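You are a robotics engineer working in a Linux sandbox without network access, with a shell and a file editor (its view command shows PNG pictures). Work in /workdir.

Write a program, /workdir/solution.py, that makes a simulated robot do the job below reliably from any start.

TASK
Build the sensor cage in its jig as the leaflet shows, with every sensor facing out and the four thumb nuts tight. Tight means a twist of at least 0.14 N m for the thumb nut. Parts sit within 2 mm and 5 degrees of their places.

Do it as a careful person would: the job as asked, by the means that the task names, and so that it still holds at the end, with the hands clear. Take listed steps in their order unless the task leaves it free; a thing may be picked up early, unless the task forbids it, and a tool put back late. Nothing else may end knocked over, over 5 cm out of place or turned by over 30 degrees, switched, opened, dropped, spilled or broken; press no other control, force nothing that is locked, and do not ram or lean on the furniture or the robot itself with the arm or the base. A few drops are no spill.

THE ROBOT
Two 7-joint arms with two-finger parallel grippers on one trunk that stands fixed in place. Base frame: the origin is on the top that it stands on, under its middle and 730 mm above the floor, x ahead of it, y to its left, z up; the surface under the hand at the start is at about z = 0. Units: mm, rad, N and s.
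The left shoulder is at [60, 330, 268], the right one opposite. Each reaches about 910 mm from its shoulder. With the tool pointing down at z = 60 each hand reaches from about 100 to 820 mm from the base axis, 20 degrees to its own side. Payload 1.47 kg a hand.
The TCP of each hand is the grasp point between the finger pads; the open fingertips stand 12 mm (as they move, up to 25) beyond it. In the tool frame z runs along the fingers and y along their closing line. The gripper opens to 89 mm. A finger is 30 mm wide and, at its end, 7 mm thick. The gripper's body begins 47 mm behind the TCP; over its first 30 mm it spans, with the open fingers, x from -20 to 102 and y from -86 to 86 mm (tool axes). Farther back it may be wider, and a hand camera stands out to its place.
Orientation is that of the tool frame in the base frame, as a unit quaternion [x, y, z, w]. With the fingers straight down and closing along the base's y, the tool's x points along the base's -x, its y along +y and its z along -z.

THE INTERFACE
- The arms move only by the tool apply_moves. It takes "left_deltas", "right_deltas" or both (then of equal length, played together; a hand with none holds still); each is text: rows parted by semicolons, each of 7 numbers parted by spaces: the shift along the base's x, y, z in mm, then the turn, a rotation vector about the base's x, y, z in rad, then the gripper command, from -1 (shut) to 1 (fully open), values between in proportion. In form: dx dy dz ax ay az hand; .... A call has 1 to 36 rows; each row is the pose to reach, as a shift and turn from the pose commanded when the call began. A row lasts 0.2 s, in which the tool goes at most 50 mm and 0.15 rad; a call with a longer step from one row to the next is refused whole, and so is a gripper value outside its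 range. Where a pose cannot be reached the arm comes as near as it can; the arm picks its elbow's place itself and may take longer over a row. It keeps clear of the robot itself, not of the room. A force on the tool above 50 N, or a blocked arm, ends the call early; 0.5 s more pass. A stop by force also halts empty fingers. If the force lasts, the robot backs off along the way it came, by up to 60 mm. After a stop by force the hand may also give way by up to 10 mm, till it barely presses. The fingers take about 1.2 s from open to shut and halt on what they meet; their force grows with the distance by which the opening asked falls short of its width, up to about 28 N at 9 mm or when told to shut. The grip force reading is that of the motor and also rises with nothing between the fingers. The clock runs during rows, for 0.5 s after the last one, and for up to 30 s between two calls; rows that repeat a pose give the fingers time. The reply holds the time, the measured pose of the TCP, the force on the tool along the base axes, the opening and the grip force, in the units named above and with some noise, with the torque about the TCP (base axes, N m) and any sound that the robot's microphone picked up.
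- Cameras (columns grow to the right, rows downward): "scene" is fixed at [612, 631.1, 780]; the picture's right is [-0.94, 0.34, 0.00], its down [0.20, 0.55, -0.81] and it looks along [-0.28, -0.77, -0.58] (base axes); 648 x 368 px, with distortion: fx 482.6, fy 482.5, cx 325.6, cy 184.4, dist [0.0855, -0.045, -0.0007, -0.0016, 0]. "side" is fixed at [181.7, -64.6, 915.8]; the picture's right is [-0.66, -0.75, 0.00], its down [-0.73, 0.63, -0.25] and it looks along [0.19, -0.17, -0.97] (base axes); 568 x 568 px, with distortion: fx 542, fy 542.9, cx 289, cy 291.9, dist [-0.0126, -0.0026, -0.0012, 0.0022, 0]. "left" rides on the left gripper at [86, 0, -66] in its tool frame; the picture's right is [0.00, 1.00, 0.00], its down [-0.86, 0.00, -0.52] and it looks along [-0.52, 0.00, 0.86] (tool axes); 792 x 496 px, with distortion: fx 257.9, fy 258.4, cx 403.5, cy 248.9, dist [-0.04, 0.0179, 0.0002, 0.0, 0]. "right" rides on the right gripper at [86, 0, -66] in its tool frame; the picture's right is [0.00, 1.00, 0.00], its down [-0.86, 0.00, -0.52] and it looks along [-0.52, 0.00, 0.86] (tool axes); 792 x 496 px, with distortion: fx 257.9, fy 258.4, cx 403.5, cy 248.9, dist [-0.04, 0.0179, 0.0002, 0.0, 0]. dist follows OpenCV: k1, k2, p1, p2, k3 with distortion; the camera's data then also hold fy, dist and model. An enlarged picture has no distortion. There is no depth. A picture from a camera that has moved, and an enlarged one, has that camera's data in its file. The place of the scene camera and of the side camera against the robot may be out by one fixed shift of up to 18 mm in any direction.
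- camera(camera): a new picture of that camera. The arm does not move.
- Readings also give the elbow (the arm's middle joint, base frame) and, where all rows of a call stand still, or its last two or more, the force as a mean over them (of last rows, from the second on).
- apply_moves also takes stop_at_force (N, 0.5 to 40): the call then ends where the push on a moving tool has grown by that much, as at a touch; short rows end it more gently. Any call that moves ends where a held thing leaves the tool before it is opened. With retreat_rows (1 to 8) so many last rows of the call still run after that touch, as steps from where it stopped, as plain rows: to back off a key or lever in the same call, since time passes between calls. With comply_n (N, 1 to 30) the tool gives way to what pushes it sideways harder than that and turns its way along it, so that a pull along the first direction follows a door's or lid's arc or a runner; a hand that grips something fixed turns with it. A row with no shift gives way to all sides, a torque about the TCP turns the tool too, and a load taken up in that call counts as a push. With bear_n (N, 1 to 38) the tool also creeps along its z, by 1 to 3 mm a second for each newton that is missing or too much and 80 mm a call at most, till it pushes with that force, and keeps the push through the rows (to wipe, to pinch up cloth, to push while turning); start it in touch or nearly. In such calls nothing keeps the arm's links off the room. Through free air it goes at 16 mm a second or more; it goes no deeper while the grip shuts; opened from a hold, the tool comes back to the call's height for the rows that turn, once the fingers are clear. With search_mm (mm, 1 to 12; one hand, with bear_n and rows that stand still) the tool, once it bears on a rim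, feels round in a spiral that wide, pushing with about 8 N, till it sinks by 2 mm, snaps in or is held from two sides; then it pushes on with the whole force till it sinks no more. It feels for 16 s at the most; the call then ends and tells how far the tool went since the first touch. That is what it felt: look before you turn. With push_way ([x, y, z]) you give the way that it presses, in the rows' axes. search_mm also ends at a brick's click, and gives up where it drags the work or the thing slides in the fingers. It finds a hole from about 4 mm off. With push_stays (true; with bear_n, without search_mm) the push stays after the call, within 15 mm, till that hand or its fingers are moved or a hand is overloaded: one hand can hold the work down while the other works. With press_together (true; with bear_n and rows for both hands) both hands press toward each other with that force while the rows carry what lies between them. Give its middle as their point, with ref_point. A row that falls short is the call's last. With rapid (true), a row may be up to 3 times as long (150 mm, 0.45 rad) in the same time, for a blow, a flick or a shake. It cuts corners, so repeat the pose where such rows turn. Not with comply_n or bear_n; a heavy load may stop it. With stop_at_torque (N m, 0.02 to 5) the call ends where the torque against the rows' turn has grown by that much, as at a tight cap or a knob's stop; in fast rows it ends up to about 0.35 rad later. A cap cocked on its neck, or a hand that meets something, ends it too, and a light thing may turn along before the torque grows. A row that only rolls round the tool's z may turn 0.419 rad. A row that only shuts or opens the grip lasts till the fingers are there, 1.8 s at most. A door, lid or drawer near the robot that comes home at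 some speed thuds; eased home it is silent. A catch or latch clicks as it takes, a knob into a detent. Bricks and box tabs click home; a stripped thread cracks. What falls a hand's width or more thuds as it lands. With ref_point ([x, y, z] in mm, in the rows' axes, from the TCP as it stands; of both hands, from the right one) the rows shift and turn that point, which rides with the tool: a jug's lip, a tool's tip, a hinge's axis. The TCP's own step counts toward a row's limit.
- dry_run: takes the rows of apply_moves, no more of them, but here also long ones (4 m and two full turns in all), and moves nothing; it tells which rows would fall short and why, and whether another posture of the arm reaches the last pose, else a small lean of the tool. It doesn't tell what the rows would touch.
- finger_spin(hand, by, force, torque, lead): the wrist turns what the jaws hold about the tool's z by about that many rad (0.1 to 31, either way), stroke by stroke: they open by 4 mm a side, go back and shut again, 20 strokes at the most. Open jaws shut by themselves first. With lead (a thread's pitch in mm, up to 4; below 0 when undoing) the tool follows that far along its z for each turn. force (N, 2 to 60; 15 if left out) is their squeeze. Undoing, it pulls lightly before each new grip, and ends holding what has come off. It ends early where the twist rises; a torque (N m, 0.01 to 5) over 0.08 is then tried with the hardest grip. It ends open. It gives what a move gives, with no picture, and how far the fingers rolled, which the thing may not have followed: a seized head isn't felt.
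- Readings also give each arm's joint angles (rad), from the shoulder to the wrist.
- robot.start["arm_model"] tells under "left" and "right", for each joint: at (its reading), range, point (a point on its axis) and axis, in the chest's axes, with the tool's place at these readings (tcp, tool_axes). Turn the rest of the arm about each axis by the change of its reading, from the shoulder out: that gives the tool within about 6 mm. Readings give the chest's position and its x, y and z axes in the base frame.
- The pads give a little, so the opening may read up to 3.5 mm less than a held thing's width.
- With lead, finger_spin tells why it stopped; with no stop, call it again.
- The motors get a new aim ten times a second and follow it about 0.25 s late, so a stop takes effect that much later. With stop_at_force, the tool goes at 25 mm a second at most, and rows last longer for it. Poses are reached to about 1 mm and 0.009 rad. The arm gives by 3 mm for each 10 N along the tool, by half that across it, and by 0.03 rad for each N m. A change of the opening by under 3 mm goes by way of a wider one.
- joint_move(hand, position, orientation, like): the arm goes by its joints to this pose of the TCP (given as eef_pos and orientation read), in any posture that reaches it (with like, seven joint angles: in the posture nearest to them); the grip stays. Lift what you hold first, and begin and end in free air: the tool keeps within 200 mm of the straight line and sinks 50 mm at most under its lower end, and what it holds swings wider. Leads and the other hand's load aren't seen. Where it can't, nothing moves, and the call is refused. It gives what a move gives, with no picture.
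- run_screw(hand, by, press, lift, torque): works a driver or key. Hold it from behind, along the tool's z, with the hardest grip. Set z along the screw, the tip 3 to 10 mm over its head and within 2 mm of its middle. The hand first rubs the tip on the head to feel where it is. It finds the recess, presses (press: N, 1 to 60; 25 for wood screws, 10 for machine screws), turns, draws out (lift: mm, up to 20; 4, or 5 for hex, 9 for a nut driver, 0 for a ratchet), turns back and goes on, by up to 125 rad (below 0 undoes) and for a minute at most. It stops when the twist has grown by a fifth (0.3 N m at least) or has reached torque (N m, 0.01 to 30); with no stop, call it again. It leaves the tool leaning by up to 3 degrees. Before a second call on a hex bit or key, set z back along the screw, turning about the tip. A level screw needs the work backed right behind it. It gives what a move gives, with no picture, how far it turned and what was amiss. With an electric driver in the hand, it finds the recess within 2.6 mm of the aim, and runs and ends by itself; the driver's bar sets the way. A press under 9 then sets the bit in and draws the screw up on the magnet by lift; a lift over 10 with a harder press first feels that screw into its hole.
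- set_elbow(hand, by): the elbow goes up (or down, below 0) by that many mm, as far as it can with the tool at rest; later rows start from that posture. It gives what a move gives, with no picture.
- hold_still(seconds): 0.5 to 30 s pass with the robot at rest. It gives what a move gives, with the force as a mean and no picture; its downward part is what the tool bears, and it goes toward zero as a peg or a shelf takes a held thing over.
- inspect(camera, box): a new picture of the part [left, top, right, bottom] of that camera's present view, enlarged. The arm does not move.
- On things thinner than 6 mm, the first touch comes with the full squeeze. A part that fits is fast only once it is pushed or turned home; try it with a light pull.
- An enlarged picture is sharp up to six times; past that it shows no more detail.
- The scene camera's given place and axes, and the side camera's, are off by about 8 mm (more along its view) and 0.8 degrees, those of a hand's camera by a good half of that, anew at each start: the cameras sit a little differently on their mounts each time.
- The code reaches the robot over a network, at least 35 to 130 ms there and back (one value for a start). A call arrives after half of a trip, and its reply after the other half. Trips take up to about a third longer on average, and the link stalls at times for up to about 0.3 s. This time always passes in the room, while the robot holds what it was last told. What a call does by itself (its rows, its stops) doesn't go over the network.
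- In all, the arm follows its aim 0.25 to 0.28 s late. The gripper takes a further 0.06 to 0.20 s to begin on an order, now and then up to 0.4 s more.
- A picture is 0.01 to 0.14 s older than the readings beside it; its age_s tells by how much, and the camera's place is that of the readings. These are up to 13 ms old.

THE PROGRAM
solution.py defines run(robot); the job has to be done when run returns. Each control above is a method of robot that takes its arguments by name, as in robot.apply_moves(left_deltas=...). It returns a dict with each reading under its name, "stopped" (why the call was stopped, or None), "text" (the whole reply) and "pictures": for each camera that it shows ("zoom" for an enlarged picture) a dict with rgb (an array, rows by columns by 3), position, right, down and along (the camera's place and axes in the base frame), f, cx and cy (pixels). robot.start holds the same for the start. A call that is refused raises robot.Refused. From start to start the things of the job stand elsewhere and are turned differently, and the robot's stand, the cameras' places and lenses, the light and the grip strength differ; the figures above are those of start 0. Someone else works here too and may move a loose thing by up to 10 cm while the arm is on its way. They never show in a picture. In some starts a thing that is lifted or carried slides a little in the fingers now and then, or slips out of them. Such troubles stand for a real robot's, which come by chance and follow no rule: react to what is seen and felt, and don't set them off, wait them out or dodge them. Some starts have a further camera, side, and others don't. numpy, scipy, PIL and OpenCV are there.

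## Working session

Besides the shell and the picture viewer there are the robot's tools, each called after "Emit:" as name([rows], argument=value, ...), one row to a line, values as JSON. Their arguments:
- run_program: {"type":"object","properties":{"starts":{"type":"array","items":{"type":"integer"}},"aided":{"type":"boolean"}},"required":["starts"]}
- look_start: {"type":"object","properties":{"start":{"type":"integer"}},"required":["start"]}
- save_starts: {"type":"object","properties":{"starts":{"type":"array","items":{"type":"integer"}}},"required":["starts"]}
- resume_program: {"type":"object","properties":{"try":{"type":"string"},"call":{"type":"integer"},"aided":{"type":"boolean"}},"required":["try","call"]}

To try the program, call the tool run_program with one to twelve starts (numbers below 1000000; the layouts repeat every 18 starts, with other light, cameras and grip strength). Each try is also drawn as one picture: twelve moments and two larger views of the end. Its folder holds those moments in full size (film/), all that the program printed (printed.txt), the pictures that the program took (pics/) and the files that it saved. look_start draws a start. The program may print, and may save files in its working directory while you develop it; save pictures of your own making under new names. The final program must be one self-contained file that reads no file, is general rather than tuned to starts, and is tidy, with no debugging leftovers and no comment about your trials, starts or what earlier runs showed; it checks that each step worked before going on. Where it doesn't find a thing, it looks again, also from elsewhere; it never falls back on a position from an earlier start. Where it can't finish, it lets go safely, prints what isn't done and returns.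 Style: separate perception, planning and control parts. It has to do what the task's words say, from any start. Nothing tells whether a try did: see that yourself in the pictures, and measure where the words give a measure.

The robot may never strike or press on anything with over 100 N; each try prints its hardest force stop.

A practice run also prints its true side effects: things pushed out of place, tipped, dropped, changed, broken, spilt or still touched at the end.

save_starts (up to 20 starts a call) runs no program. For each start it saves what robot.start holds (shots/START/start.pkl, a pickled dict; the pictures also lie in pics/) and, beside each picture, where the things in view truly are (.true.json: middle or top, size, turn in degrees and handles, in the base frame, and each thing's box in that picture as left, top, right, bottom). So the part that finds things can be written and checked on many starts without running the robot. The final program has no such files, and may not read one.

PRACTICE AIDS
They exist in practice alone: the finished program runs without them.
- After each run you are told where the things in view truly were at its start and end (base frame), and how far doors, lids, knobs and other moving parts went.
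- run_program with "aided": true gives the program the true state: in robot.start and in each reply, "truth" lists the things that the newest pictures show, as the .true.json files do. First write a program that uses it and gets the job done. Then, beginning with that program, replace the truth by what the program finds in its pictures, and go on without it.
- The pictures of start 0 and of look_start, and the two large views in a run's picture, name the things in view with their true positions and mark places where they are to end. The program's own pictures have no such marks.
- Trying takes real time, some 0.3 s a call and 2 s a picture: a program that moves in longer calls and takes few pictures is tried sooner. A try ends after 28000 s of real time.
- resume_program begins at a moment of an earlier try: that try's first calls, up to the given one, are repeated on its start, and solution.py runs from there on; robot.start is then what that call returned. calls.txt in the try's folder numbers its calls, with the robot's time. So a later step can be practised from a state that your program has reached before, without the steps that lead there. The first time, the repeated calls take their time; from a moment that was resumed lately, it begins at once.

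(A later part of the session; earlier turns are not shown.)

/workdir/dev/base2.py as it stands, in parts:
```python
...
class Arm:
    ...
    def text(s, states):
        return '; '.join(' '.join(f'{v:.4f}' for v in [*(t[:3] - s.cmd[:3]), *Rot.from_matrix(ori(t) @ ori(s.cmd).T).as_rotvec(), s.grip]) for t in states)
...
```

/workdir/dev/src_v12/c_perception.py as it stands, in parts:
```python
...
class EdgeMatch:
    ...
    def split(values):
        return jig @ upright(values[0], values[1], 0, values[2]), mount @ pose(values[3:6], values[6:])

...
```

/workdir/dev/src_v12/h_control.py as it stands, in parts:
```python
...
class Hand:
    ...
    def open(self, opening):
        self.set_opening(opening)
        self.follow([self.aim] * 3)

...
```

```bash
cd /workdir; sed -n 822,1215p solution.py
```

```text
# ======================================================================================
# The kinds of parts: how each is recognised, where it is held and where it belongs
# ======================================================================================

class Pinch(NamedTuple):
    """A place to hold a part, in its own frame."""
    point: np.ndarray
    closing: np.ndarray
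    width: float
    opening: float
    depth: float            # how far past the point the fingertips go, the floor permitting
    floor: float = 2.0      # how near they may come to what the part rests on; at 0 they feel for it
    cost: float = 0.0
    firm: bool = True       # whether it holds the part well enough to put it in its seat
    leans: tuple = (0.0, 0.3, -0.3, 0.55, -0.55, 0.8, -0.8, -1.05)      # of the hand; above zero: towards the camera


def corners(jig, height):
    return [jig @ upright(0, 0, 0, k * QUARTER) @ upright(BOLT_AT, BOLT_AT, height) for k in range(4)]


def is_upright(part):
    return part[2, 2] > math.cos(0.1)


def stands(part):
    return part[2, 2] > 0.7


def distinct(sightings, kind):
    """Of (score, pose) pairs that stand for the same part, only the best; the best first."""
    kept = []
    for score, part in sorted(sightings, key=first, reverse=True):
        if all(kind.apart(part, other) for _, other in kept):
            kept.append((score, part))
    return kept


def squeezed(hold, pinch):
    """The pose in the tool's frame into which the shutting fingers push a part."""
    point, closing = apply(hold, pinch.point), hold[:3, :3] @ pinch.closing
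    return pose(-point[1] * Y) @ turn_about(point, aligning(closing, np.sign(closing[1]) * Y)) @ hold


STRAY_SLACK = (5, 5, 5, 0.12, 0.12, 0.12)
STRAY_SPREAD = (2, 2, 3, 0.06, 0.06, 0.1)


class Kind:
    """Each kind has `guesses` for its parts as they are laid out, and `leads` for those that have strayed."""

    look_turn = 0.7                             # the camera swings this far to both sides of a part
    slack = (12, 12, 2, 0.02, 0.02, 0.28)       # how far a guess may be off, along and about the part's axes
    spread = (3, 3, 4, 0.02, 0.02, 0.1)         # the same, once it has been scanned for
    slide = 24                                  # how far it can be seen to have slid in the fingers
    way_in = 4.0                                # how far it goes past the mouth of its seat once it has found it
    stances = (Z,)                              # the directions that point up when a part is set aside

    def bounds(self, part, margin=0.0):
        points = self.shape.points
        low, high = points.min(0) - margin, points.max(0) + margin
        return apply(part, list(itertools.product(*zip(low, high))))

    def middle(self, part):
        return apply(part, self.shape.middle)

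    def foot(self, part):
        return apply(part, self.shape.points)[:, 2].min()

    def apart(self, part, other):
        return np.linalg.norm(self.middle(part) - self.middle(other)) > 11

    def turned(self, part, rotvec):
        return part @ turn_about(self.shape.middle, rotvec)

    def straightened(self, part):
        """A part that all but stands upright, turned about its middle till it does."""
        return turn_about(self.middle(part), aligning(part[:3, 2], Z)) @ part if is_upright(part) else part

    def stance(self, up, middle, yaw):
        return upright(*middle, yaw) @ pose(rotvec=aligning(up, Z)) @ pose(-self.shape.middle)

    def variants(self, guess):
        """(pose, slack) for what is hard to tell from the guess at a distance."""
        return [(guess, self.slack)]

    def slanted(self, views, middle):
        """Rough poses in which a part may hang on the cage or lean on it."""
        return []

    def leads_at_cage(self, views, place):
        guesses = [guess for guess in self.slanted(views, (*place[:2], 60)) if self.foot(guess) > -20]
        scans = [scan(views, self.shape, guess, STRAY_SLACK) for guess in guesses[:100]]
        return [(part, (14, 14, 14, 0.04, 0.04, 0.04)) for _, part in distinct(scans, self)[:8]]

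    def merit(self, support, part, top):
        """How much to believe in a part that was seen from a distance."""
        return support

    def twins(self, part):
        """Poses that come to the same."""
        return [part]

    def parting_pinches(self, part):
        """Other places to hold a part, for when the fingers have caught its neighbour along with it."""
        return []

    def refine(self, views, guess, reaches, scenery):
        return fit(views, self.shape, guess, self.spread if is_upright(guess) else STRAY_SPREAD, reaches, scenery)

    def locate(self, views, guess, scenery):
        """(support, pose) of the part in close views of the guess."""
        scans = sorted((scan(views, self.shape, *variant, scenery) for variant in self.variants(guess)), key=first)
        starts = [guess, *(part for _, part in scans[-3:]), scan(views, self.shape, guess, STRAY_SLACK, scenery)[1]]
        return max((self.refine(views, start, (2.5, 1.5, 1, 0.6), scenery) for start in starts), key=first)

    def in_fingers(self, view, hold):
        """(support, pose in the tool's frame) of a held part, which may have slid down or turned between the pads."""
        def settle(start, spread, doubt):
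            support, found = fit([view], self.shape, start, spread, (2, 1, 0.6), frame=frame)
            return support - doubt, found

        part, frame = view.tool @ hold, view.tool @ pose(18 * Z)
        fits = [settle(raised(part, -fall), (0.5, 0.5, 2, 0.005, 0.01, 0.005), 0.05 if fall else 0.0)
                for fall in range(0, self.slide + 1, 3)]
        for fall in range(0, self.slide, 8) if max(fits, key=first)[0] < 0.75 else ():
            turned = scan([view], self.shape, raised(part, -fall), (8, 0, 5, 0, 0.25, 0), frame=frame)[1]
            fits.append(settle(turned, (2, 0.5, 3, 0.01, 0.05, 0.01), 0.1))
        support, part = max(fits, key=first)
        return support, inverse(view.tool) @ part

    def in_fingers_again(self, view, hold):
        """The same, for a part that has failed to go into its seat."""
        return self.in_fingers(view, hold)

    def cover(self, part):
        """What may hide some of the part where it stands."""
        return []

    def oriented(self, views, part):
        return part

    def seatings(self, seat):
        return [seat @ upright(0, 0, 0, k * QUARTER) for k in range(4)]

    def reserve(self, seat):
        """The cost of using up a seat that is better kept till last."""
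        return 0.0

    def sits(self, part, seat):
        turn = min(np.linalg.norm(rotvec_of(inverse(seating) @ part)) for seating in self.seatings(seat))
        return np.abs(self.middle(part) - self.middle(seat)).max() < 2.5 and turn < 0.09

    def rests(self, spot):
        """Poses in which the part can be set down there."""
        for up, yaw in itertools.product(self.stances, turns(2 * math.pi, 45)):
            rest = self.stance(up, spot, yaw)
            yield raised(rest, -self.foot(rest))

    def props(self, seat):
        """Poses in which the part can be stood up next to a free seat."""
        return []

    def topple(self, rest):
        """How far tilted a part may be let go, and still fall into this rest."""
        return 0.0


class Post(Kind):
    name, shape = 'corner post', POST
    entry = BOLT_TOP - SOCKET_FLOOR
    stand_in = [box(-7.4, 7.4, -7.4, 7.4, 0, POST_HEIGHT, DARK)]
    pinches = [Pinch(height * Z, closing, POST_WIDTH, 28, 15) for height in (45, 61) for closing in (X, Y)]
    stances = (Z, X, Y, -X, -Y)

    def guesses(self, top):
        return [upright(x, y, BOARD_TOP) for score, x, y, _ in search_posts(top, 6) if score > 0.25]

    def leads(self, top, homes):
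        for _, x, y, _ in search_posts(top, 6):
            for (variant, _), tilt in itertools.product(self.variants(upright(x, y, 4)), (0.03, 0.25)):
                yield variant, (7, 7, 5, tilt, tilt, 0.3)
        for height in (10, 20):
            for _, x, y, yaw in search_lying_posts(top, height + 5, 5):
                yield self.stance(-X, (x, y, height), yaw), (7, 4, 7, 0.08, 0.25, 0.15)

    def variants(self, guess):
        return [(guess @ upright(0, 0, 0, yaw), self.slack) for yaw in turns(QUARTER, 30)]

    def twins(self, part):
        return [twin for twin in (part, self.turned(part, math.pi * X)) if twin[2, 2] > -0.5]

    def seats(self, jig):
        return corners(jig, SOCKET_FLOOR)


class Panel(Kind):
    """Once its sensor has been seen, a panel's y axis points to that side, and its z axis away from the pins."""

    name, shape = 'sensor panel', PANEL
    look_turn = 1.1
    slack = (12, 12, 2, 0.05, 0.01, 0.04)
    spread = (2, 2, 1, 0.04, 0.01, 0.04)
    slide = 0                                   # the hand camera sees a held panel edge on
    entry = SOCKET_FLOOR + POST_HEIGHT - SOCKET_TOP
    stand_in = [box(-39.3, 39.3, -1, 1, 0, PANEL_HEIGHT, HIDES)]
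    pinches = ([Pinch(np.array((x, 0, z)), Y, PANEL_THICKNESS, 16, 8.5)
                for x, z in ((0, 61.5), (0, 8.5), (-30.8, 35), (30.8, 35))]
               + [Pinch(np.array((0, 3.5, 35)), X, 27.3, 36, 1.7, 0, 3, firm=False),
                  Pinch(56 * Z, X, PANEL_WIDTH, 87, 5, 0, 6), Pinch(35 * Z, Z, PANEL_HEIGHT, 80, 5, 0, 6)])
    stances = (Y, -Y)

    def guesses(self, top):
        _, x, y, yaw = search_rack(top, 1)[0]
        return [upright(x, y, RACK_FLOOR, yaw) @ upright(0, slot) for slot in RACK_SLOTS]

    def leads(self, top, homes):
        slots = [part for _, part in distinct([(0, slot) for slot in homes + self.guesses(top)], self)]
        for slot, along, tilt in itertools.product(slots, (-36, 0, 36), (-0.42, -0.21, 0, 0.21, 0.42)):
            yield slot @ pose((along, 0, 2), (tilt, 0, 0)), (18, 12, 4, 0.11, 0.02, 0.06)
        for height in (5, 18):
            for _, x, y, yaw in search_flat_panels(top, height, 3):
                yield self.stance(Y, (x, y, height), yaw), (3, 7, 3, 0.25, 0.05, 0.25)

    def slanted(self, views, middle):
        return [plane @ self.stance(Y, (0, 0, 0), 0) for plane in search_slanted(views, middle, PANEL_FRAME, math.pi)]

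    def apart(self, part, other):
        """One may lean on another."""
        shift, slant = self.middle(part) - self.middle(other), np.cross(part[:3, 1], other[:3, 1])
        return np.linalg.norm(shift) > (4 if abs(slant @ part[:3, 0]) > 0.12 else 11)

    def parting_pinches(self, part):
        """By its side edges, with the pads shifted away from what it leans on."""
        shifts = (14, 8.5) if stands(part) and abs(part[2, 1]) > 0.07 else ()
        return [Pinch(np.array((0, math.copysign(shift, part[2, 1]), 33)), X, PANEL_WIDTH, 87, 10,
                      cost=14 - shift, firm=False, leans=(0.0,)) for shift in shifts]

    def foot(self, part):
        return min(super().foot(part), apply(part, (0, SENSOR_HEIGHT, PANEL_HEIGHT / 2))[2])

    def in_fingers_again(self, view, hold):
        """Held by its edges, it may have sagged."""
        if abs(hold[1, 1]) > 0.7:
            return self.in_fingers(view, hold)
        frame = view.tool @ pose(5 * Z)
        start = scan([view], self.shape, view.tool @ hold, (4, 0.7, 4, 0, 0.2, 0), frame=frame)[1]
        support, part = fit([view], self.shape, start, (2, 0.7, 2, 0.01, 0.1, 0.01), (3, 2, 1, 0.6), frame=frame)
        return support, inverse(view.tool) @ part

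    def cover(self, part):
        return placed([box(-46, 46, -6, 6, -5, RAIL_HEIGHT, HIDES)], part) if stands(part) else []

    def oriented(self, views, part):
        """Unless its pins show otherwise, it is not taken to stand on its head."""
        part = part if sensor_evidence(views, part) > 0 else self.turned(part, math.pi * Z)
        benefit = math.copysign(0.04 if tilt_of(part) < 0.1 else 0.1, part[2, 2] + 0.5)
        return part if pin_evidence(views, part) + benefit > 0 else self.turned(part, math.pi * Y)

    def seats(self, jig):
        return [jig @ upright(0, 0, 0, k * QUARTER) @ upright(0, BOLT_AT, SOCKET_TOP) for k in range(4)]

    def seatings(self, seat):
        return [seat]

    def reserve(self, seat):
        """A panel that has fallen flat goes in with the hand leaning, for which there is most room at the sides."""
        return 3 * seat[1, 1] ** 2

    def props(self, seat):
        """It leans on the two posts from outside, with its foot on the bench."""
        prop = seat @ pose((0, 32, -SOCKET_TOP), (0.3, 0, 0))
        return [prop, self.turned(prop, math.pi * Z)]

    def topple(self, rest):
        return 0.0 if stands(rest) else 0.9


class Lid(Kind):
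    """It is held by its hub. Upside down, it is shifted by the hub's flange and turned over by its rim."""

    name, shape = 'slip ring panel', LID
    slack = (8, 8, 2, 0.01, 0.01, 0.05)
    spread = (3, 3, 2, 0.02, 0.02, 0.05)
    entry = BOLT_TOP - SOCKET_FLOOR - POST_HEIGHT
    stand_in = [*fourfold([box(41, 53, -53, 53, 0, LID_THICKNESS, HIDES),
                           prism([(11, 12), (12, 11), (41, 40), (40, 41)], 0, LID_THICKNESS, HIDES)]),
                cone(0, 0, 2, LID_HEIGHT, 11, 11, HIDES, 8)]
    pinches = ([Pinch(19 * Z, upright(0, 0, 0, yaw)[:3, 0], HUB_WIDTH, 38, 11) for yaw in turns(math.pi, 22.5)]
               + [Pinch(np.array((x, y, 1)), Z, LID_THICKNESS, 16, 8, firm=False) for x, y in circle(46, sides=4)]
               + [Pinch(3 * Z, X, FLANGE_WIDTH, 54, 7, cost=4, firm=False)])
    stances = (Z, np.array((0, math.sin(LID_TILT), -math.cos(LID_TILT))))

    def guesses(self, top):
        return [upright(x, y, 0, yaw) for score, x, y, yaw in search_lid(top, 2) if score > 0.15]

    def leads(self, top, homes):
        """Right way up, or upside down on its hub and one of its edges."""
        for _, x, y, yaw in search_lid(top, 3):
            yield upright(x, y, 6, yaw), (5, 5, 8, 0.2, 0.2, 0.04)
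            for k, shift in itertools.product(range(4), (-4, 10)):
                fallen = upright(x, y, 0, yaw + k * QUARTER) @ pose((0, shift, 0), (math.pi - LID_TILT, 0, 0))
                yield raised(fallen, -self.foot(fallen)), (8, 9, 5, 0.06, 0.06, 0.12)

    def slanted(self, views, middle):
        return [plane @ pose(rotvec=turn * X)
                for plane in search_slanted(views, middle, LID_FRAME, QUARTER) for turn in (0, math.pi)]

    def seats(self, jig):
        return [raised(jig, SOCKET_FLOOR + POST_HEIGHT)]

    def topple(self, rest):
        return 0.6 if stands(rest) else 0.0


class Nut(Kind):
    name, shape = 'thumb nut', NUT
    slack = (7, 7, 8, 0.14, 0.14, 0)
    spread = (3, 3, 4, 0.06, 0.06, 0)
    slide, way_in = 10, -2.0
    entry = BOLT_TOP - SOCKET_FLOOR - POST_HEIGHT - LID_THICKNESS
    stand_in = [cone(0, 0, 0, NUT_HEIGHT, 9.6, 9.6, HIDES, 8)]
    pinches = [Pinch(7.5 * Z, X, NUT_WIDTH, 29, 5)]
    stances = (Z, Y, -Y)

    def guesses(self, top):
        return [upright(x, y, BOARD_TOP / 2) for score, x, y, _ in search_nuts(top, 6) if score > 0.25]

    def leads(self, top, homes):
        spots = np.maximum(yellow_spots(top, 8), yellow_spots(top, 20))
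        peaks = search_nuts(top, 6) + top.peaks(lambda yaw: spots, [0], 8, 15)
        for _, guess in distinct([(-rank, upright(x, y, 6)) for rank, (_, x, y, _) in enumerate(peaks)], self):
            yield from self.variants(guess)

    def variants(self, guess):
        """Upright, upside down, and on its side."""
        level = self.stance(Z, self.middle(guess), 0)
        lying = [(self.stance(Y, self.middle(guess), yaw), (7, 8, 7, 0.1, 0.27, 0)) for yaw in turns(2 * math.pi, 30)]
        return [(level, self.slack), (self.turned(level, math.pi * X), self.slack), *lying]

    def merit(self, support, part, top):
        middle = self.middle(part)
        return (support + top.value_at(yellow_spots(top, middle[2]), middle)) / 2

    def twins(self, part):
        level = math.atan2(-part[2, 0], part[2, 1]) if tilt_of(part) > 0.1 else 0.0
        return [part @ upright(0, 0, 0, level + yaw) for yaw in turns(math.pi, 22.5)]

    def seats(self, jig):
        return corners(jig, SOCKET_FLOOR + POST_HEIGHT + LID_THICKNESS)

    def seatings(self, seat):
        return [seat @ upright(0, 0, 0, yaw) for yaw in turns(2 * math.pi, 22.5)]

    def sits(self, part, seat, height=2.0):
        return gap(part, seat) < 2.5 and abs(part[2, 3] - seat[2, 3]) < height and part[2, 2] > math.cos(0.2)

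    def topple(self, rest):
        return 0.45 if is_upright(rest) else 0.2


def face_seen(view, panel):
    return np.sign(apply(inverse(panel), view.camera[:3, 3])[1])


def board_patch(view, panel, xs, y, zs):
    """The brightness over a grid of points about the middle of a panel."""
    x, z = np.meshgrid(xs, zs + PANEL_HEIGHT / 2)
    points = apply(panel, np.dstack([x, np.full(x.shape, y), z]))
    return brightness(sample(view.rgb, view.project(points)).astype(np.float32))


def sensor_evidence(views, panel):
    """Above zero if the sensor is on the panel's +y face: its board is speckled, the back of the panel plain."""
    total = 0.0
    for view in views:
        face = face_seen(view, panel)
        patch = board_patch(view, panel, np.arange(-11, 11, 0.3), 2.0 * face, np.arange(-6, 6, 0.6))
        total += face * (np.abs(patch - cv2.blur(patch, (15, 1))).mean() - 0.05)
    return total


def pin_evidence(views, panel):
    """Above zero if the sensor's row of evenly spaced pins is on the panel's -z side."""
    xs, total = np.arange(-6.3, 6.4, 0.3), 0.0
    for view, side in itertools.product(views, (-1, 1)):
        if face_seen(view, panel) > 0:
            patch = board_patch(view, panel, xs, 2.8, side * np.arange(5.5, 8.6, 0.5))
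            ripple = (patch - patch.mean(1, keepdims=True)) @ np.exp(2j * math.pi * xs / PIN_PITCH) / len(xs)
            total -= side * np.abs(ripple).mean()
    return total


# ======================================================================================
```

```bash
cd /workdir; sed -n 145,644p runs/040_start228/calls.txt | awk '{printf "%s:%s(%s) ", $1, substr($4,1,3), int($2)} END {print ""}'; ls runs/040_start228/pics | grep png | tr '\n' ' '; cat dev/build.sh; nproc
```

```text
145:app(236) 146:app(237) 147:app(239) 148:joi(240) 149:ins(240) 150:joi(243) 151:ins(243) 152:joi(248) 153:ins(249) 154:joi(251) 155:ins(251) 156:joi(254) 157:app(257) 158:ins(257) 159:app(258) 160:app(260) 161:app(262) 162:app(264) 163:app(266) 164:app(267) 165:app(268) 166:app(270) 167:joi(271) 168:cam(271) 169:joi(273) 170:cam(273) 171:joi(275) 172:cam(275) 173:joi(277) 174:cam(277) 175:joi(279) 176:cam(279) 177:joi(281) 178:cam(281) 179:joi(312) 180:ins(312) 181:joi(315) 182:ins(315) 183:joi(318) 184:app(320) 185:ins(320) 186:app(321) 187:app(324) 188:app(326) 189:app(327) 190:app(329) 191:app(330) 192:ins(330) 193:joi(336) 194:ins(336) 195:app(337) 196:app(339) 197:app(341) 198:app(342) 199:app(346) 200:app(350) 201:app(353) 202:app(355) 203:app(356) 204:app(357) 205:joi(359) 206:ins(359) 207:joi(362) 208:ins(362) 209:joi(369) 210:ins(370) 211:joi(372) 212:ins(372) 213:joi(375) 214:app(377) 215:ins(377) 216:app(378) 217:app(381) 218:app(383) 219:app(385) 220:app(386) 221:app(388) 222:ins(388) 223:joi(390) 224:ins(390) 225:app(391) 226:app(393) 227:app(395) 228:app(396) 229:app(400) 230:app(404) 231:app(407) 232:app(409) 233:app(410) 234:app(411) 235:joi(413) 236:ins(413) 237:joi(416) 238:ins(416) 239:joi(421) 240:ins(421) 241:joi(423) 242:ins(423) 243:joi(427) 244:app(429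) 245:ins(429) 246:app(430) 247:app(433) 248:app(435) 249:app(436) 250:app(438) 251:app(440) 252:app(441) 253:app(443) 254:joi(444) 255:cam(444) 256:joi(446) 257:cam(446) 258:joi(448) 259:cam(448) 260:joi(450) 261:cam(450) 262:joi(452) 263:cam(452) 264:joi(454) 265:cam(454) 266:joi(480) 267:ins(480) 268:joi(481) 269:ins(481) 270:joi(484) 271:app(486) 272:ins(486) 273:app(487) 274:app(490) 275:app(492) 276:app(494) 277:app(496) 278:app(498) 279:app(499) 280:ins(499) 281:joi(501) 282:ins(501) 283:app(502) 284:app(504) 285:app(506) 286:app(507) 287:app(511) 288:app(513) 289:app(516) 290:app(519) 291:app(520) 292:app(522) 293:ins(522) 294:app(523) 295:app(525) 296:app(527) 297:app(528) 298:app(532) 299:app(534) 300:app(535) 301:app(536) 302:app(537) 303:app(539) 304:app(540) 305:app(541) 306:joi(545) 307:ins(545) 308:joi(549) 309:ins(549) 310:joi(551) 311:ins(551) 312:joi(553) 313:joi(558) 314:ins(558) 315:app(559) 316:app(562) 317:joi(564) 318:cam(564) 319:joi(566) 320:cam(566) 321:joi(568) 322:cam(568) 323:joi(570) 324:cam(570) 325:joi(572) 326:cam(572) 327:joi(574) 328:cam(574) 329:joi(603) 330:ins(603) 331:joi(606) 332:ins(606) 333:app(608) 334:app(609) 335:joi(611) 336:cam(611) 337:joi(613) 338:cam(613) 339:joi(615) 340:cam(615) 341:joi(617) 342:cam(617) 343:joi(619) 344:cam(619) 345:joi(621) 346:cam(621) 347:joi(650) 348:ins(650) 349:joi(652) 350:ins(653) 351:app(654) 352:app(656) 353:joi(658) 354:cam(658) 355:joi(660) 356:cam(660) 357:joi(662) 358:cam(662) 359:joi(664) 360:cam(664) 361:joi(666) 362:cam(666) 363:joi(668) 364:cam(668) 365:joi(698) 366:ins(699) 367:joi(701) 368:ins(701) 369:app(703) 370:app(704) 371:joi(707) 372:cam(707) 373:joi(709) 374:cam(709) 375:joi(711) 376:cam(711) 377:joi(713) 378:cam(713) 379:joi(715) 380:cam(715) 381:joi(717) 382:cam(717) 383:joi(748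) 384:ins(748) 385:joi(751) 386:ins(751) 387:app(753) 388:app(754) 389:joi(756) 390:cam(757) 391:joi(758) 392:cam(759) 393:joi(760) 394:cam(761) 395:joi(762) 396:cam(763) 397:joi(764) 398:cam(765) 399:joi(766) 400:cam(767) 401:joi(797) 402:ins(797) 403:joi(800) 404:ins(800) 405:joi(803) 406:app(806) 407:ins(806) 408:app(807) 409:app(810) 410:app(811) 411:app(813) 412:app(814) 413:app(816) 414:app(817) 415:joi(818) 416:cam(818) 417:joi(820) 418:cam(820) 419:joi(822) 420:cam(822) 421:joi(824) 422:cam(824) 423:joi(826) 424:cam(826) 425:joi(828) 426:cam(828) 427:joi(855) 428:ins(855) 429:joi(857) 430:ins(857) 431:joi(859) 432:app(862) 433:ins(862) 434:app(864) 435:app(867) 436:joi(868) 437:cam(868) 438:joi(870) 439:cam(870) 440:joi(872) 441:cam(872) 442:joi(874) 443:cam(874) 444:joi(876) 445:cam(876) 446:joi(878) 447:cam(878) 448:joi(910) 449:joi(911) 450:ins(911) 451:joi(913) 452:joi(918) 453:joi(919) 454:ins(919) 455:app(921) 456:app(922) 457:joi(924) 458:cam(924) 459:joi(926) 460:cam(926) 461:joi(928) 462:cam(928) 463:joi(930) 464:cam(930) 465:joi(932) 466:cam(932) 467:joi(934) 468:cam(934) 469:joi(965) 470:ins(965) 471:joi(968) 472:ins(968) 473:app(970) 474:app(971) 475:joi(974) 476:cam(974) 477:joi(976) 478:cam(976) 479:joi(978) 480:cam(978) 481:joi(980) 482:cam(980) 483:joi(982) 484:cam(982) 485:joi(984) 486:cam(984) 487:app(1010) 488:app(1011) 489:joi(1012) 490:cam(1012) 491:joi(1014) 492:cam(1014) 493:joi(1016) 494:cam(1016) 495:joi(1018) 496:cam(1018) 497:joi(1020) 498:cam(1021) 499:joi(1022) 500:cam(1023) 501:joi(1055) 502:ins(1055) 503:joi(1058) 504:ins(1058) 505:joi(1061) 506:app(1063) 507:ins(1063) 508:app(1064) 509:app(1067) 510:app(1073) 511:app(1074) 512:app(1076) 513:app(1077) 514:app(1079) 515:joi(1082) 516:cam(1082) 517:joi(1084) 518:cam(1085) 519:joi(1086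) 520:cam(1087) 521:joi(1088) 522:cam(1089) 523:joi(1090) 524:cam(1091) 525:joi(1093) 526:cam(1093) 527:app(1124) 528:app(1125) 529:joi(1126) 530:cam(1126) 531:joi(1128) 532:cam(1128) 533:joi(1130) 534:cam(1130) 535:joi(1132) 536:cam(1132) 537:joi(1134) 538:cam(1134) 539:joi(1136) 540:cam(1136) 541:app(1167) 542:app(1168) 543:joi(1169) 544:cam(1169) 545:joi(1171) 546:cam(1171) 547:joi(1173) 548:cam(1173) 549:joi(1175) 550:cam(1175) 551:joi(1177) 552:cam(1177) 553:joi(1179) 554:cam(1179) 555:joi(1211) 556:ins(1211) 557:joi(1217) 558:ins(1217) 559:joi(1233) 560:app(1235) 561:ins(1235) 562:app(1236) 563:app(1239) 564:app(1241) 565:app(1243) 566:app(1244) 567:app(1246) 568:ins(1246) 569:joi(1248) 570:app(1253) 571:app(1257) 572:app(1259) 573:app(1260) 574:app(1261) 575:joi(1265) 576:ins(1265) 577:joi(1268) 578:ins(1268) 579:app(1270) 580:app(1271) 581:joi(1275) 582:cam(1275) 583:joi(1277) 584:cam(1277) 585:joi(1279) 586:cam(1279) 587:joi(1281) 588:cam(1281) 589:joi(1283) 590:cam(1283) 591:joi(1285) 592:cam(1285) 593:joi(1316) 594:ins(1316) 595:joi(1319) 596:ins(1319) 597:joi(1332) 598:app(1337) 599:ins(1337) 600:app(1338) 601:app(1341) 602:app(1343) 603:app(1344) 604:app(1346) 605:app(1348) 606:app(1349) 607:ins(1350) 608:joi(1354) 609:joi(1355) 610:ins(1355) 611:app(1356) 612:app(1358) 613:app(1360) 614:app(1361) 615:app(1365) 616:app(1367) 617:app(1369) 618:app(1372) 619:app(1373) 620:app(1375) 621:app(1376) 622:app(1377) 623:joi(1379) 624:joi(1381) 625:ins(1382) 626:joi(1385) 627:ins(1385) 628:joi(1399) 629:app(1401) 630:ins(1401) 631:app(1402) 632:app(1405) 633:app(1407) 634:app(1408) 635:app(1410) 636:app(1411) 637:ins(1412) 638:joi(1413) 639:app(1418) 640:app(1423) 641:app(1424) 642:app(1426) 643:app(1427) 644:joi(1429) 
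000_left.png 000_right.png 000_scene.png 000_side.png 006_right.png 008_right.png 011_right.png 013_right.png 016_right.png 018_right.png 020_right.png 023_right.png 025_right.png 028_zoom.png 030_zoom.png 033_zoom.png 035_zoom.png 038_zoom.png 041_zoom.png 043_zoom.png 047_zoom.png 055_zoom.png 058_zoom.png 073_zoom.png 076_zoom.png 078_zoom.png 081_zoom.png 084_zoom.png 093_zoom.png 095_zoom.png 110_zoom.png 113_zoom.png 115_zoom.png 117_zoom.png 121_zoom.png 129_zoom.png 131_zoom.png 145_zoom.png 148_zoom.png 150_zoom.png 152_zoom.png 156_zoom.png 163_zoom.png 166_zoom.png 180_zoom.png 182_zoom.png 184_zoom.png 186_zoom.png 190_zoom.png 201_right.png 203_right.png 205_right.png 207_right.png 209_right.png 211_right.png 214_zoom.png 216_zoom.png 219_zoom.png 227_zoom.png 229_zoom.png 242_zoom.png 244_zoom.png 247_zoom.png 249_zoom.png 252_zoom.png 259_zoom.png 262_zoom.png 275_zoom.png 277_zoom.png 279_zoom.png 281_zoom.png 284_zoom.png 295_right.png 297_right.png 299_right.png 301_right.png 303_right.png 305_right.png 308_zoom.png 310_zoom.png 313_zoom.png 321_zoom.png 323_zoom.png 335_zoom.png 350_zoom.png 352_zoom.png 354_zoom.png 357_zoom.png 362_right.png 364_right.png 366_right.png 368_right.png 370_right.png 372_right.png 375_zoom.png 377_zoom.png 381_right.png 383_right.png 385_right.png 387_right.png 389_right.png 391_right.png 394_zoom.png 396_zoom.png 400_right.png 402_right.png 404_right.png 406_right.png 408_right.png 410_right.png 413_zoom.png 415_zoom.png 419_right.png 421_right.png 423_right.png 425_right.png 427_right.png 429_right.png 432_zoom.png 434_zoom.png 438_right.png 440_right.png 442_right.png 444_right.png 446_right.png 448_right.png 451_zoom.png 453_zoom.png 456_zoom.png 465_right.png 467_right.png 469_right.png 471_right.png 473_right.png 475_right.png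 478_zoom.png 480_zoom.png 483_zoom.png 487_right.png 489_right.png 491_right.png 493_right.png 495_right.png 497_right.png 501_zoom.png 505_zoom.png 509_right.png 511_right.png 513_right.png 515_right.png 517_right.png 519_right.png 522_zoom.png 524_zoom.png 528_right.png 530_right.png 532_right.png 534_right.png 536_right.png 538_right.png 542_right.png 544_right.png 547_right.png 549_right.png 551_right.png 553_right.png 555_zoom.png 557_zoom.png 560_zoom.png 570_right.png 572_right.png 574_right.png 576_right.png 578_right.png 580_right.png 584_right.png 586_right.png 589_right.png 591_right.png 593_right.png 595_right.png 599_right.png 601_right.png 603_right.png 605_right.png 607_right.png 609_right.png 612_zoom.png 614_zoom.png 617_zoom.png 624_zoom.png 632_zoom.png 634_zoom.png 638_right.png 641_right.png 643_right.png 645_right.png 647_right.png 649_right.png 651_zoom.png 653_zoom.png 656_zoom.png 665_zoom.png 668_zoom.png 683_zoom.png 685_zoom.png 688_zoom.png 695_zoom.png #!/bin/bash
# usage: build.sh [extra files]
cd /workdir/dev; cat src/[a-z]_*.py "$@" > /workdir/solution.py; python -m py_compile /workdir/solution.py
2
```

```bash
cd /workdir; python - <<'E'
from PIL import Image, ImageDraw
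names='242_zoom 244_zoom 275_zoom 277_zoom 321_zoom 323_zoom 335_zoom 350_zoom 352_zoom 354_zoom 357_zoom 362_right'.split()
W,H=480,360
im=Image.new('RGB',(W*4,H*3))
for i,n in enumerate(names):
    p=Image.open(f'runs/040_start228/pics/{n}.png').convert('RGB'); p.thumbnail((W,H))
    ImageDraw.Draw(p).text((4,4),n,fill=(255,0,0))
    im.paste(p,((i%4)*W,(i//4)*H))
im.save('/tmp/m228a.png')
E
```

```text
(no output)
```

View /tmp/m228a.png

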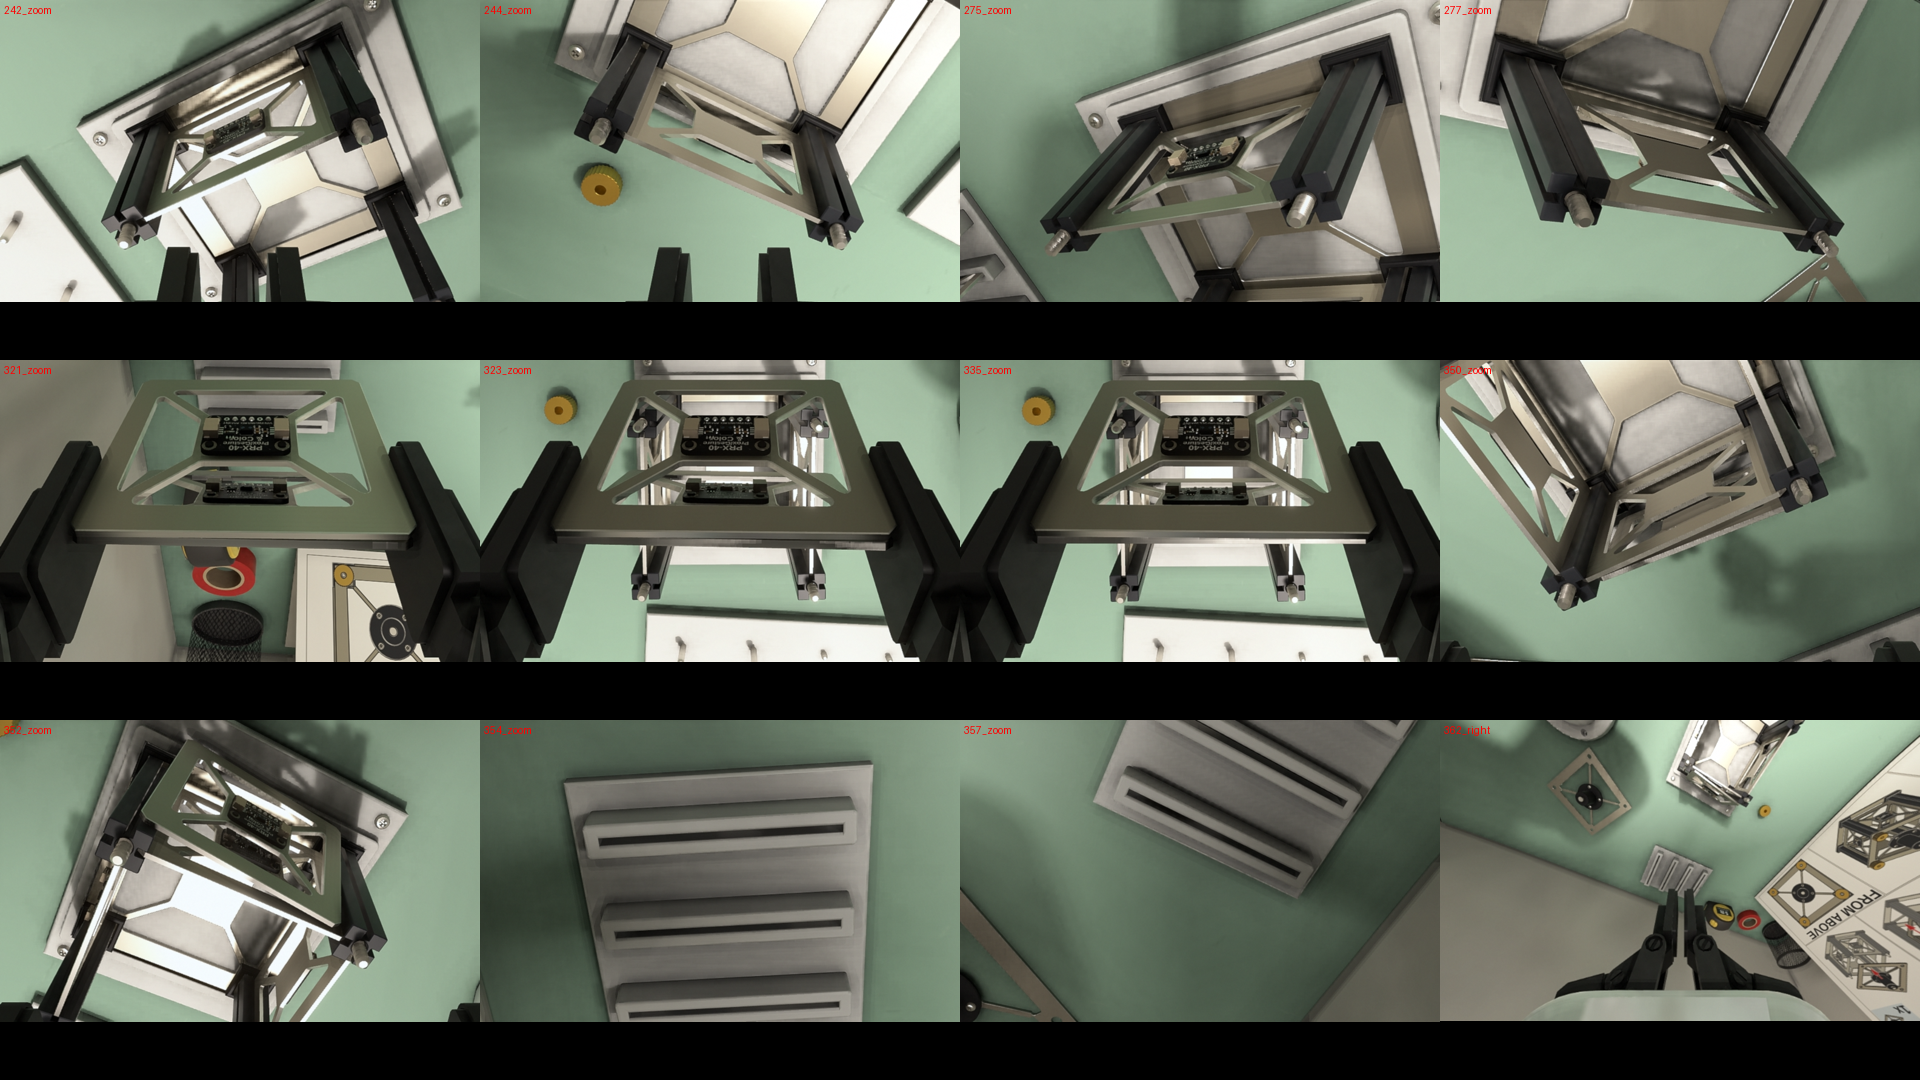

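```bash
cd /workdir; python - <<'E'
from PIL import Image, ImageDraw
def mont(names,out):
    W,H=480,302
    names=names.split()
    im=Image.new('RGB',(W*4,H*((len(names)+3)//4)))
    for i,n in enumerate(names):
        p=Image.open(f'runs/040_start228/pics/{n}.png').convert('RGB'); p.thumbnail((W,H))
        ImageDraw.Draw(p).text((4,4),n,fill=(255,0,0))
        im.paste(p,((i%4)*W,(i//4)*H))
    im.save(out)
mont('612_zoom 614_zoom 617_zoom 624_zoom 632_zoom 651_zoom 656_zoom 665_zoom 668_zoom 683_zoom 685_zoom 695_zoom','/tmp/m228b.png')
mont('308_zoom 310_zoom 313_zoom 451_zoom 453_zoom 456_zoom 478_zoom 480_zoom 483_zoom 555_zoom 557_zoom 560_zoom','/tmp/m228c.png')
E
sed -n 1460,1795p solution.py
```

```text
# Planning: where to take hold of a part, and where to take it
# ======================================================================================

class Pickup(NamedTuple):
    cost: float
    part: np.ndarray = None
    tool: np.ndarray = None
    pinch: Pinch = None
    angles: np.ndarray = None


class Delivery(NamedTuple):
    cost: float
    part: np.ndarray = None     # the pose in which the part is to end
    seat: int = None            # the number of its seat, or None if it is only set aside
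    let_go: np.ndarray = None   # its pose when the fingers open, from which it settles by its weight
    angles: np.ndarray = None


BACK_OFF = 50.0
REGRASP_COST = 7.0


def grasps_of(kind, part, pinches):
    """Ways to take hold of the part from above, as they would be with nothing else around."""
    floor = kind.foot(part)
    highest = max(apply(part, pinch.point)[2] for pinch in pinches)
    for pinch in pinches:
        point, closing = apply(part, pinch.point), part[:3, :3] @ pinch.closing
        down = unit(closing * closing[2] - Z)
        if down[2] > -0.35 or point[2] < highest - 30:
            continue
        headroom = point[2] - floor - pinch.floor - abs(closing[2]) * (pinch.opening / 2 + 4)
        depth = min(pinch.depth, headroom / -down[2])
        if depth < min(pinch.depth, 2.5):
            continue
        for across, lean in itertools.product((closing, -closing), pinch.leans):
            frame = np.vstack([np.c_[np.cross(across, down), across, down, point], (0, 0, 0, 1)])
            sin, cos = abs(math.sin(lean)), math.cos(lean)
            from_corner = min(PAD_WIDTH / 2, depth / (sin + cos)) if lean else PAD_WIDTH / 2
            on_pad = np.array((np.sign(lean) * (PAD_WIDTH / 2 - from_corner), 0,
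                               finger_reach(pinch.width) - (depth - from_corner * sin) / cos))
            cost = pinch.cost + 4 * abs(lean) + 6 * abs(closing[2]) + (highest - point[2]) / 6
            yield Pickup(cost, part, frame @ pose(rotvec=(0, -lean, 0)) @ pose(-on_pad), pinch)


def wound(tool, nut, angle):
    """The pose of the tool after it has turned a nut clockwise."""
    return turn_about(nut[:3, 3], -angle * Z) @ tool


def lean_of(tool):
    return math.acos(np.clip(-tool[2, 2], -1, 1))


def stops_from(rest):
    """How often a part that was set aside like this may be set aside again."""
    return 0 if stands(rest) else 1


class Planner:
    """Brings a part to a seat, or first sets it aside in a pose from which that is easier."""

    def __init__(self, space, kind, seats, spots):
        self.space, self.kind = space, kind
        self.seats = [Delivery(kind.reserve(seat), seating, number)
                      for number, seat in seats.items() for seating in kind.seatings(seat)]
        self.rests = [Delivery(REGRASP_COST + cost, rest) for cost, spot in spots for rest in kind.rests(spot)]
        self.rests += [Delivery(REGRASP_COST, prop) for seat in seats.values() for prop in kind.props(seat)]
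        self.onward_costs = {}

    def grasps(self, part, pinches=()):
        kind = self.kind
        return [grasp for twin in kind.twins(part) for grasp in grasps_of(kind, twin, pinches or kind.pinches)]

    def pickups(self, part, start, pinches=()):
        """(least cost, pickup) for the pickups that work, roughly the best first."""
        space, own = self.space, placed(self.kind.stand_in, part)
        for grasp in sorted(self.grasps(part, pinches), key=first):
            body = apply(grasp.tool, np.vstack([PALM, finger_points(grasp.pinch.opening)]))
            cost = space.risk(grasp.tool, grasp.pinch.opening) + crowding(clearance(own, body), 1)
            if cost < math.inf:
                effort, angles = space.visit([space.over(drawn_back(grasp.tool, BACK_OFF)), grasp.tool], start, 1)
                if angles is not None:
                    yield grasp.cost, grasp._replace(cost=grasp.cost + cost + effort, angles=angles)

    def by_ease(self, part, start):
        """The pickups that work, the easiest first."""
        waiting = []
        for least, pickup in self.pickups(part, start):
            while waiting and waiting[0].cost < least:
                yield waiting.pop(0)
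            waiting = sorted([*waiting, pickup], key=first)
        yield from waiting

    def looks(self, part, start):
        """(pose, joint angles) of the tool for two views, from either side of an easy way to the part."""
        best = []
        for pickup in itertools.islice(self.by_ease(part, start), 6):
            looks = self.space.looks(drawn_back(pickup.tool, BACK_OFF), pickup.angles, self.kind.look_turn)
            best = max(best, looks, key=len)
            if len(best) == 2:
                break
        return best

    def twist(self, nut, start):
        """The best way to take hold of a nut on its bolt, from straight above and with room for a stroke."""
        best = Pickup(math.inf)
        for grasp in (grasp for grasp in self.grasps(nut) if lean_of(grasp.tool) < 0.01):
            poses = [grasp.tool, wound(grasp.tool, nut, STROKE)]
            cost, angles = self.space.visit([self.space.over(drawn_back(grasp.tool, BACK_OFF)), *poses], start)
            cost += np.mean([self.space.risk(tool, grasp.pinch.opening) for tool in poses])
            best = min(best, grasp._replace(cost=cost, angles=angles), key=first)
        return best

    def letting_go(self, target, hold, pinch):
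        """(cost, pose of the tool) for letting go of a part so that it ends at the target."""
        kind, goal = self.kind, target.part @ inverse(hold)
        if target.seat is None:
            tip = min(lean_of(goal), kind.topple(target.part))
            goal = turn_about(kind.middle(target.part), unit(np.cross(Z, goal[:3, 2])) * tip) @ goal
            goal = raised(goal, kind.foot(target.part) - kind.foot(goal @ hold))
            fall = max(0.0, 2 - apply(goal, finger_points(pinch.opening))[:, 2].min())
            return (tip + fall / 3 if fall < 15 else math.inf), raised(goal, fall)
        if pinch.width == PANEL_WIDTH:
            slide = min(np.arange(5, kind.entry - 20, 4),
                        key=lambda slide: self.space.risk(raised(goal, slide), pinch.opening) + slide / 40)
            return slide / 20, raised(goal, slide)
        return 0.0, goal

    def delivery(self, part, tool, pinch, start, limit=math.inf, stops=2):
        """The best place for a part held like this, if there is one that costs less than the limit."""
        space, best, hold = self.space, Delivery(limit), inverse(tool) @ part
        rests, options = [rest for rest in self.rests if stops_from(rest.part) < stops], []
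        for target in (self.seats if pinch.firm else []) + rests:
            if target.cost < limit and lean_of(target.part @ inverse(hold)) < 1.6:
                cost, goal = self.letting_go(target, hold, pinch)
                options.append((target.cost + cost + gap(goal, tool) / 200 + 3 * lean_of(goal), target, goal))
        for cost, target, goal in sorted(options, key=first):
            if cost >= best.cost:
                break
            is_started = target.seat is not None and isinstance(self.kind, Nut)
            poses = [goal, wound(goal, target.part, FIRST_TURN)] if is_started else [goal]
            cost += np.mean([space.risk(tool_pose, pinch.opening) for tool_pose in poses])
            if cost < best.cost:
                effort, angles = space.visit([space.over(goal, self.kind.bounds(hold)), *poses], start, 1)
                cost += effort
                cost += self.onward(target.part, angles) if cost < best.cost and target.seat is None else 0
                if cost < best.cost:
                    best = target._replace(cost=cost, let_go=goal @ hold, angles=angles)
        return best

    def onward(self, rest, start):
        """What it will cost to go on from a pose in which the part is set aside."""
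        key = tuple(np.round(np.r_[self.kind.middle(rest), rest[:3, 2]], 1))
        if key not in self.onward_costs:
            self.onward_costs[key] = self.plan(rest, start, 40, stops_from(rest))[0]
        return self.onward_costs[key]

    def plan(self, part, start, limit=math.inf, stops=2, pinches=()):
        """(cost, pickup) of the best way to go on with this part; the pickup is None if there is none."""
        best = self.plan(part, start, limit, stops - 1, pinches) if stops else (limit, None)
        for least, pickup in self.pickups(part, start, pinches):
            if least + (REGRASP_COST if stops else 1) > best[0]:
                break
            if pickup.cost + (REGRASP_COST if stops else 1) > best[0]:
                continue
            allowance = best[0] - pickup.cost
            delivery = self.delivery(pickup.part, pickup.tool, pickup.pinch, pickup.angles, allowance, stops)
            if delivery.part is not None:
                best = pickup.cost + delivery.cost, pickup
        return best


# ======================================================================================
# Control
# ======================================================================================

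NUT_TORQUE = 0.22       # N m, well above the 0.14 asked for
LEAST_TORQUE = 0.17     # what will do where the fingers slip on the nut before that
HEAVIEST_PART = 1.6     # N; a greater load means that something else hangs on the part


class Dropped(Trouble):
    """The part has left the fingers."""


def between(start, end, share):
    T = pose(rotvec=rotvec_of(end @ inverse(start)) * share) @ start
    T[:3, 3] = start[:3, 3] + (end[:3, 3] - start[:3, 3]) * share
    return T


class Hand:
    """One arm with its gripper. `aim` is the pose commanded, `pose` the one measured."""

    MOST_ROWS = 36
    WIDEST = 89.0

    def __init__(self, robot, name):
        self.robot, self.name, self.arm = robot, name, Kinematics(robot.start, name)
        self.command, self.held_width = 1.0, None
        self.elbow_limit = -math.inf        # the least y of the elbow
        self.note(robot.start)

    def note(self, reply, aim=None):
        """Takes over the readings of a reply."""
        def reading(key):
            return np.array(reply[f'{self.name}_{key}'], float)

        self.pose = pose(reading('eef_pos'), Rotation.from_quat(reading('orientation')).as_rotvec())
        self.angles, self.elbow = reading('joint angles'), reading('elbow')
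        self.opening, self.squeeze = float(reading('width')), float(reading('grasp_force'))
        self.force = reading('mean force' if f'{self.name}_mean force' in reply else 'contact_force')
        self.stopped, self.fell_short = reply['stopped'] or '', 'out of reach' in reply['text']
        self.aim = self.pose if aim is None or self.stopped or self.fell_short else aim
        if self.held_width is not None and (self.opening < 0.45 * self.held_width or self.squeeze < 6
                                            or 'left the tool' in self.stopped):
            self.held_width = None
            raise Dropped('it slipped out of the fingers')

    def rows(self, poses):
        rows = [[*(T[:3, 3] - self.aim[:3, 3]), *rotvec_of(T @ inverse(self.aim)), self.command] for T in poses]
        return {f'{self.name}_deltas': '; '.join(' '.join(f'{value:.4f}' for value in row) for row in rows)}

    def follow(self, poses, **options):
        """Goes through the poses, one a row. Tells whether it got to the last."""
        for start in range(0, len(poses), self.MOST_ROWS):
            part = poses[start:start + self.MOST_ROWS]
            self.note(self.robot.apply_moves(**self.rows(part), **options), part[-1])
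            if self.stopped or self.fell_short:
                return False
        return True

    def move(self, target, step=30.0, **options):
        """Goes straight there, `step` mm a row, in stages if the elbow needs watching. Tells whether it arrived."""
        tries = 3
        while tries:
            self.tuck_elbow()
            distance = np.linalg.norm(target[:3, 3] - self.aim[:3, 3])
            stage = max(25.0, 1.5 * (self.elbow[1] - self.elbow_limit))
            share = stage / distance if distance > stage + 8 else 1
            turn = np.linalg.norm(rotvec_of(target @ inverse(self.aim)))
            count = math.ceil(share * max(distance / step, turn / 0.13, 1))
            poses = [between(self.aim, target, share * (k + 1) / count) for k in range(count)]
            if not self.follow(poses + poses[-1:], **options):
                tries = 0 if self.stopped else tries - 1
            elif share == 1:
                return True
        return False

    def tuck_elbow(self):
        """Swings the elbow in if it has drifted past its limit; the tool stays where it is."""
        if self.elbow[1] < self.elbow_limit:
            angles, elbows, _ = self.arm.postures(self.aim)
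            angles = angles[(elbows[:, 1] > self.elbow_limit + 20) & (self.arm.room(angles).min(1) > 0.02)]
            change = np.abs(angles - self.angles).max(1)
            if change.min(initial=math.inf) < 0.4:
                with contextlib.suppress(self.robot.Refused):
                    self.swing(self.aim, angles[change.argmin()])

    def reach(self, target):
        """Goes straight there through what should be free air, gently enough to feel if it is not."""
        if not self.move(target, 20, stop_at_force=8) or np.linalg.norm(self.pose[:3, 3] - target[:3, 3]) > 4:
            raise Trouble('the hand did not get through')

    def is_guided(self, across):
        """Whether what it holds is pushed back from both sides, as a plate is in a slot."""
        start, pushes = self.aim, []
        for way in (across, -across):
            self.follow([pose(min(shift, 4) * way) @ start for shift in range(1, 12)], stop_at_force=5)
            pushes.append(math.inf if self.stopped else -self.force @ way)
        self.move(start, 2)
        return min(pushes) > 0.6

    def swing(self, target, angles):
        """Goes by the joints."""
        reply = self.robot.joint_move(hand=self.name, position=[float(v) for v in target[:3, 3]],
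                                      orientation=[float(v) for v in Rotation.from_matrix(target[:3, :3]).as_quat()],
                                      like=[float(v) for v in angles])
        self.note(reply, target)
        if self.stopped:
            raise Trouble(f'the arm was {self.stopped}')

    def screw(self, way, posture):
        """Turns the nut between the open fingers, which has `way` mm to go. Tells whether it has come tight."""
        start, angles, opening, lead = self.aim, self.angles, self.opening, THREAD_PITCH * STROKE / (2 * math.pi)
        for gone in np.arange(lead, way + 4, lead):
            torque = NUT_TORQUE if gone < way + 2 else LEAST_TORQUE
            self.note(self.robot.finger_spin(hand=self.name, by=STROKE, force=60, torque=torque, lead=THREAD_PITCH))
            if 'torque asked for' in self.stopped:
                return True
            if self.stopped:
                self.open(opening)
            self.wind_back(raised(start, -min(gone, way)), angles, posture)
        return False

    def wind_back(self, target, angles, posture):
        """Goes back to the angles from before a stroke: on the spot, or by way of a posture above if far off."""
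        if np.abs(self.angles - angles)[:6].max() < 0.2:
            with contextlib.suppress(self.robot.Refused):
                return self.swing(target, angles)
        self.move(raised(self.aim, BACK_OFF))
        self.swing(raised(target, BACK_OFF), posture)
        self.reach(target)

    def set_opening(self, opening):
        """The fingers go there with the next move."""
        self.command, self.held_width = 2 * opening / self.WIDEST - 1, None

    def open(self, opening):
        self.set_opening(opening)
        self.follow([self.aim] * 3)

    def grip(self, width):
        """Shuts on a thing of that width."""
        self.open(0)
        if abs(self.opening - width) > min(3.5, 0.6 * width) or self.squeeze < 8:
            raise Trouble('the fingers did not shut on it')
        self.held_width = self.opening

    def lift(self):
        """Lifts what it has gripped: straight up, or back the way it came where the arm has no room for that."""
        start = self.aim
        free = self.move(raised(start, 20), 4, stop_at_force=15)
        if self.fell_short:
            free = self.move(drawn_back(self.aim, BACK_OFF), 10, stop_at_force=15)
        self.follow([self.aim] * 4)
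        if not free or -self.force[2] > HEAVIEST_PART:
            self.move(start, 4, stop_at_force=8)
            raise Trouble('it does not come away freely')


# ======================================================================================
# The job
# ======================================================================================
```

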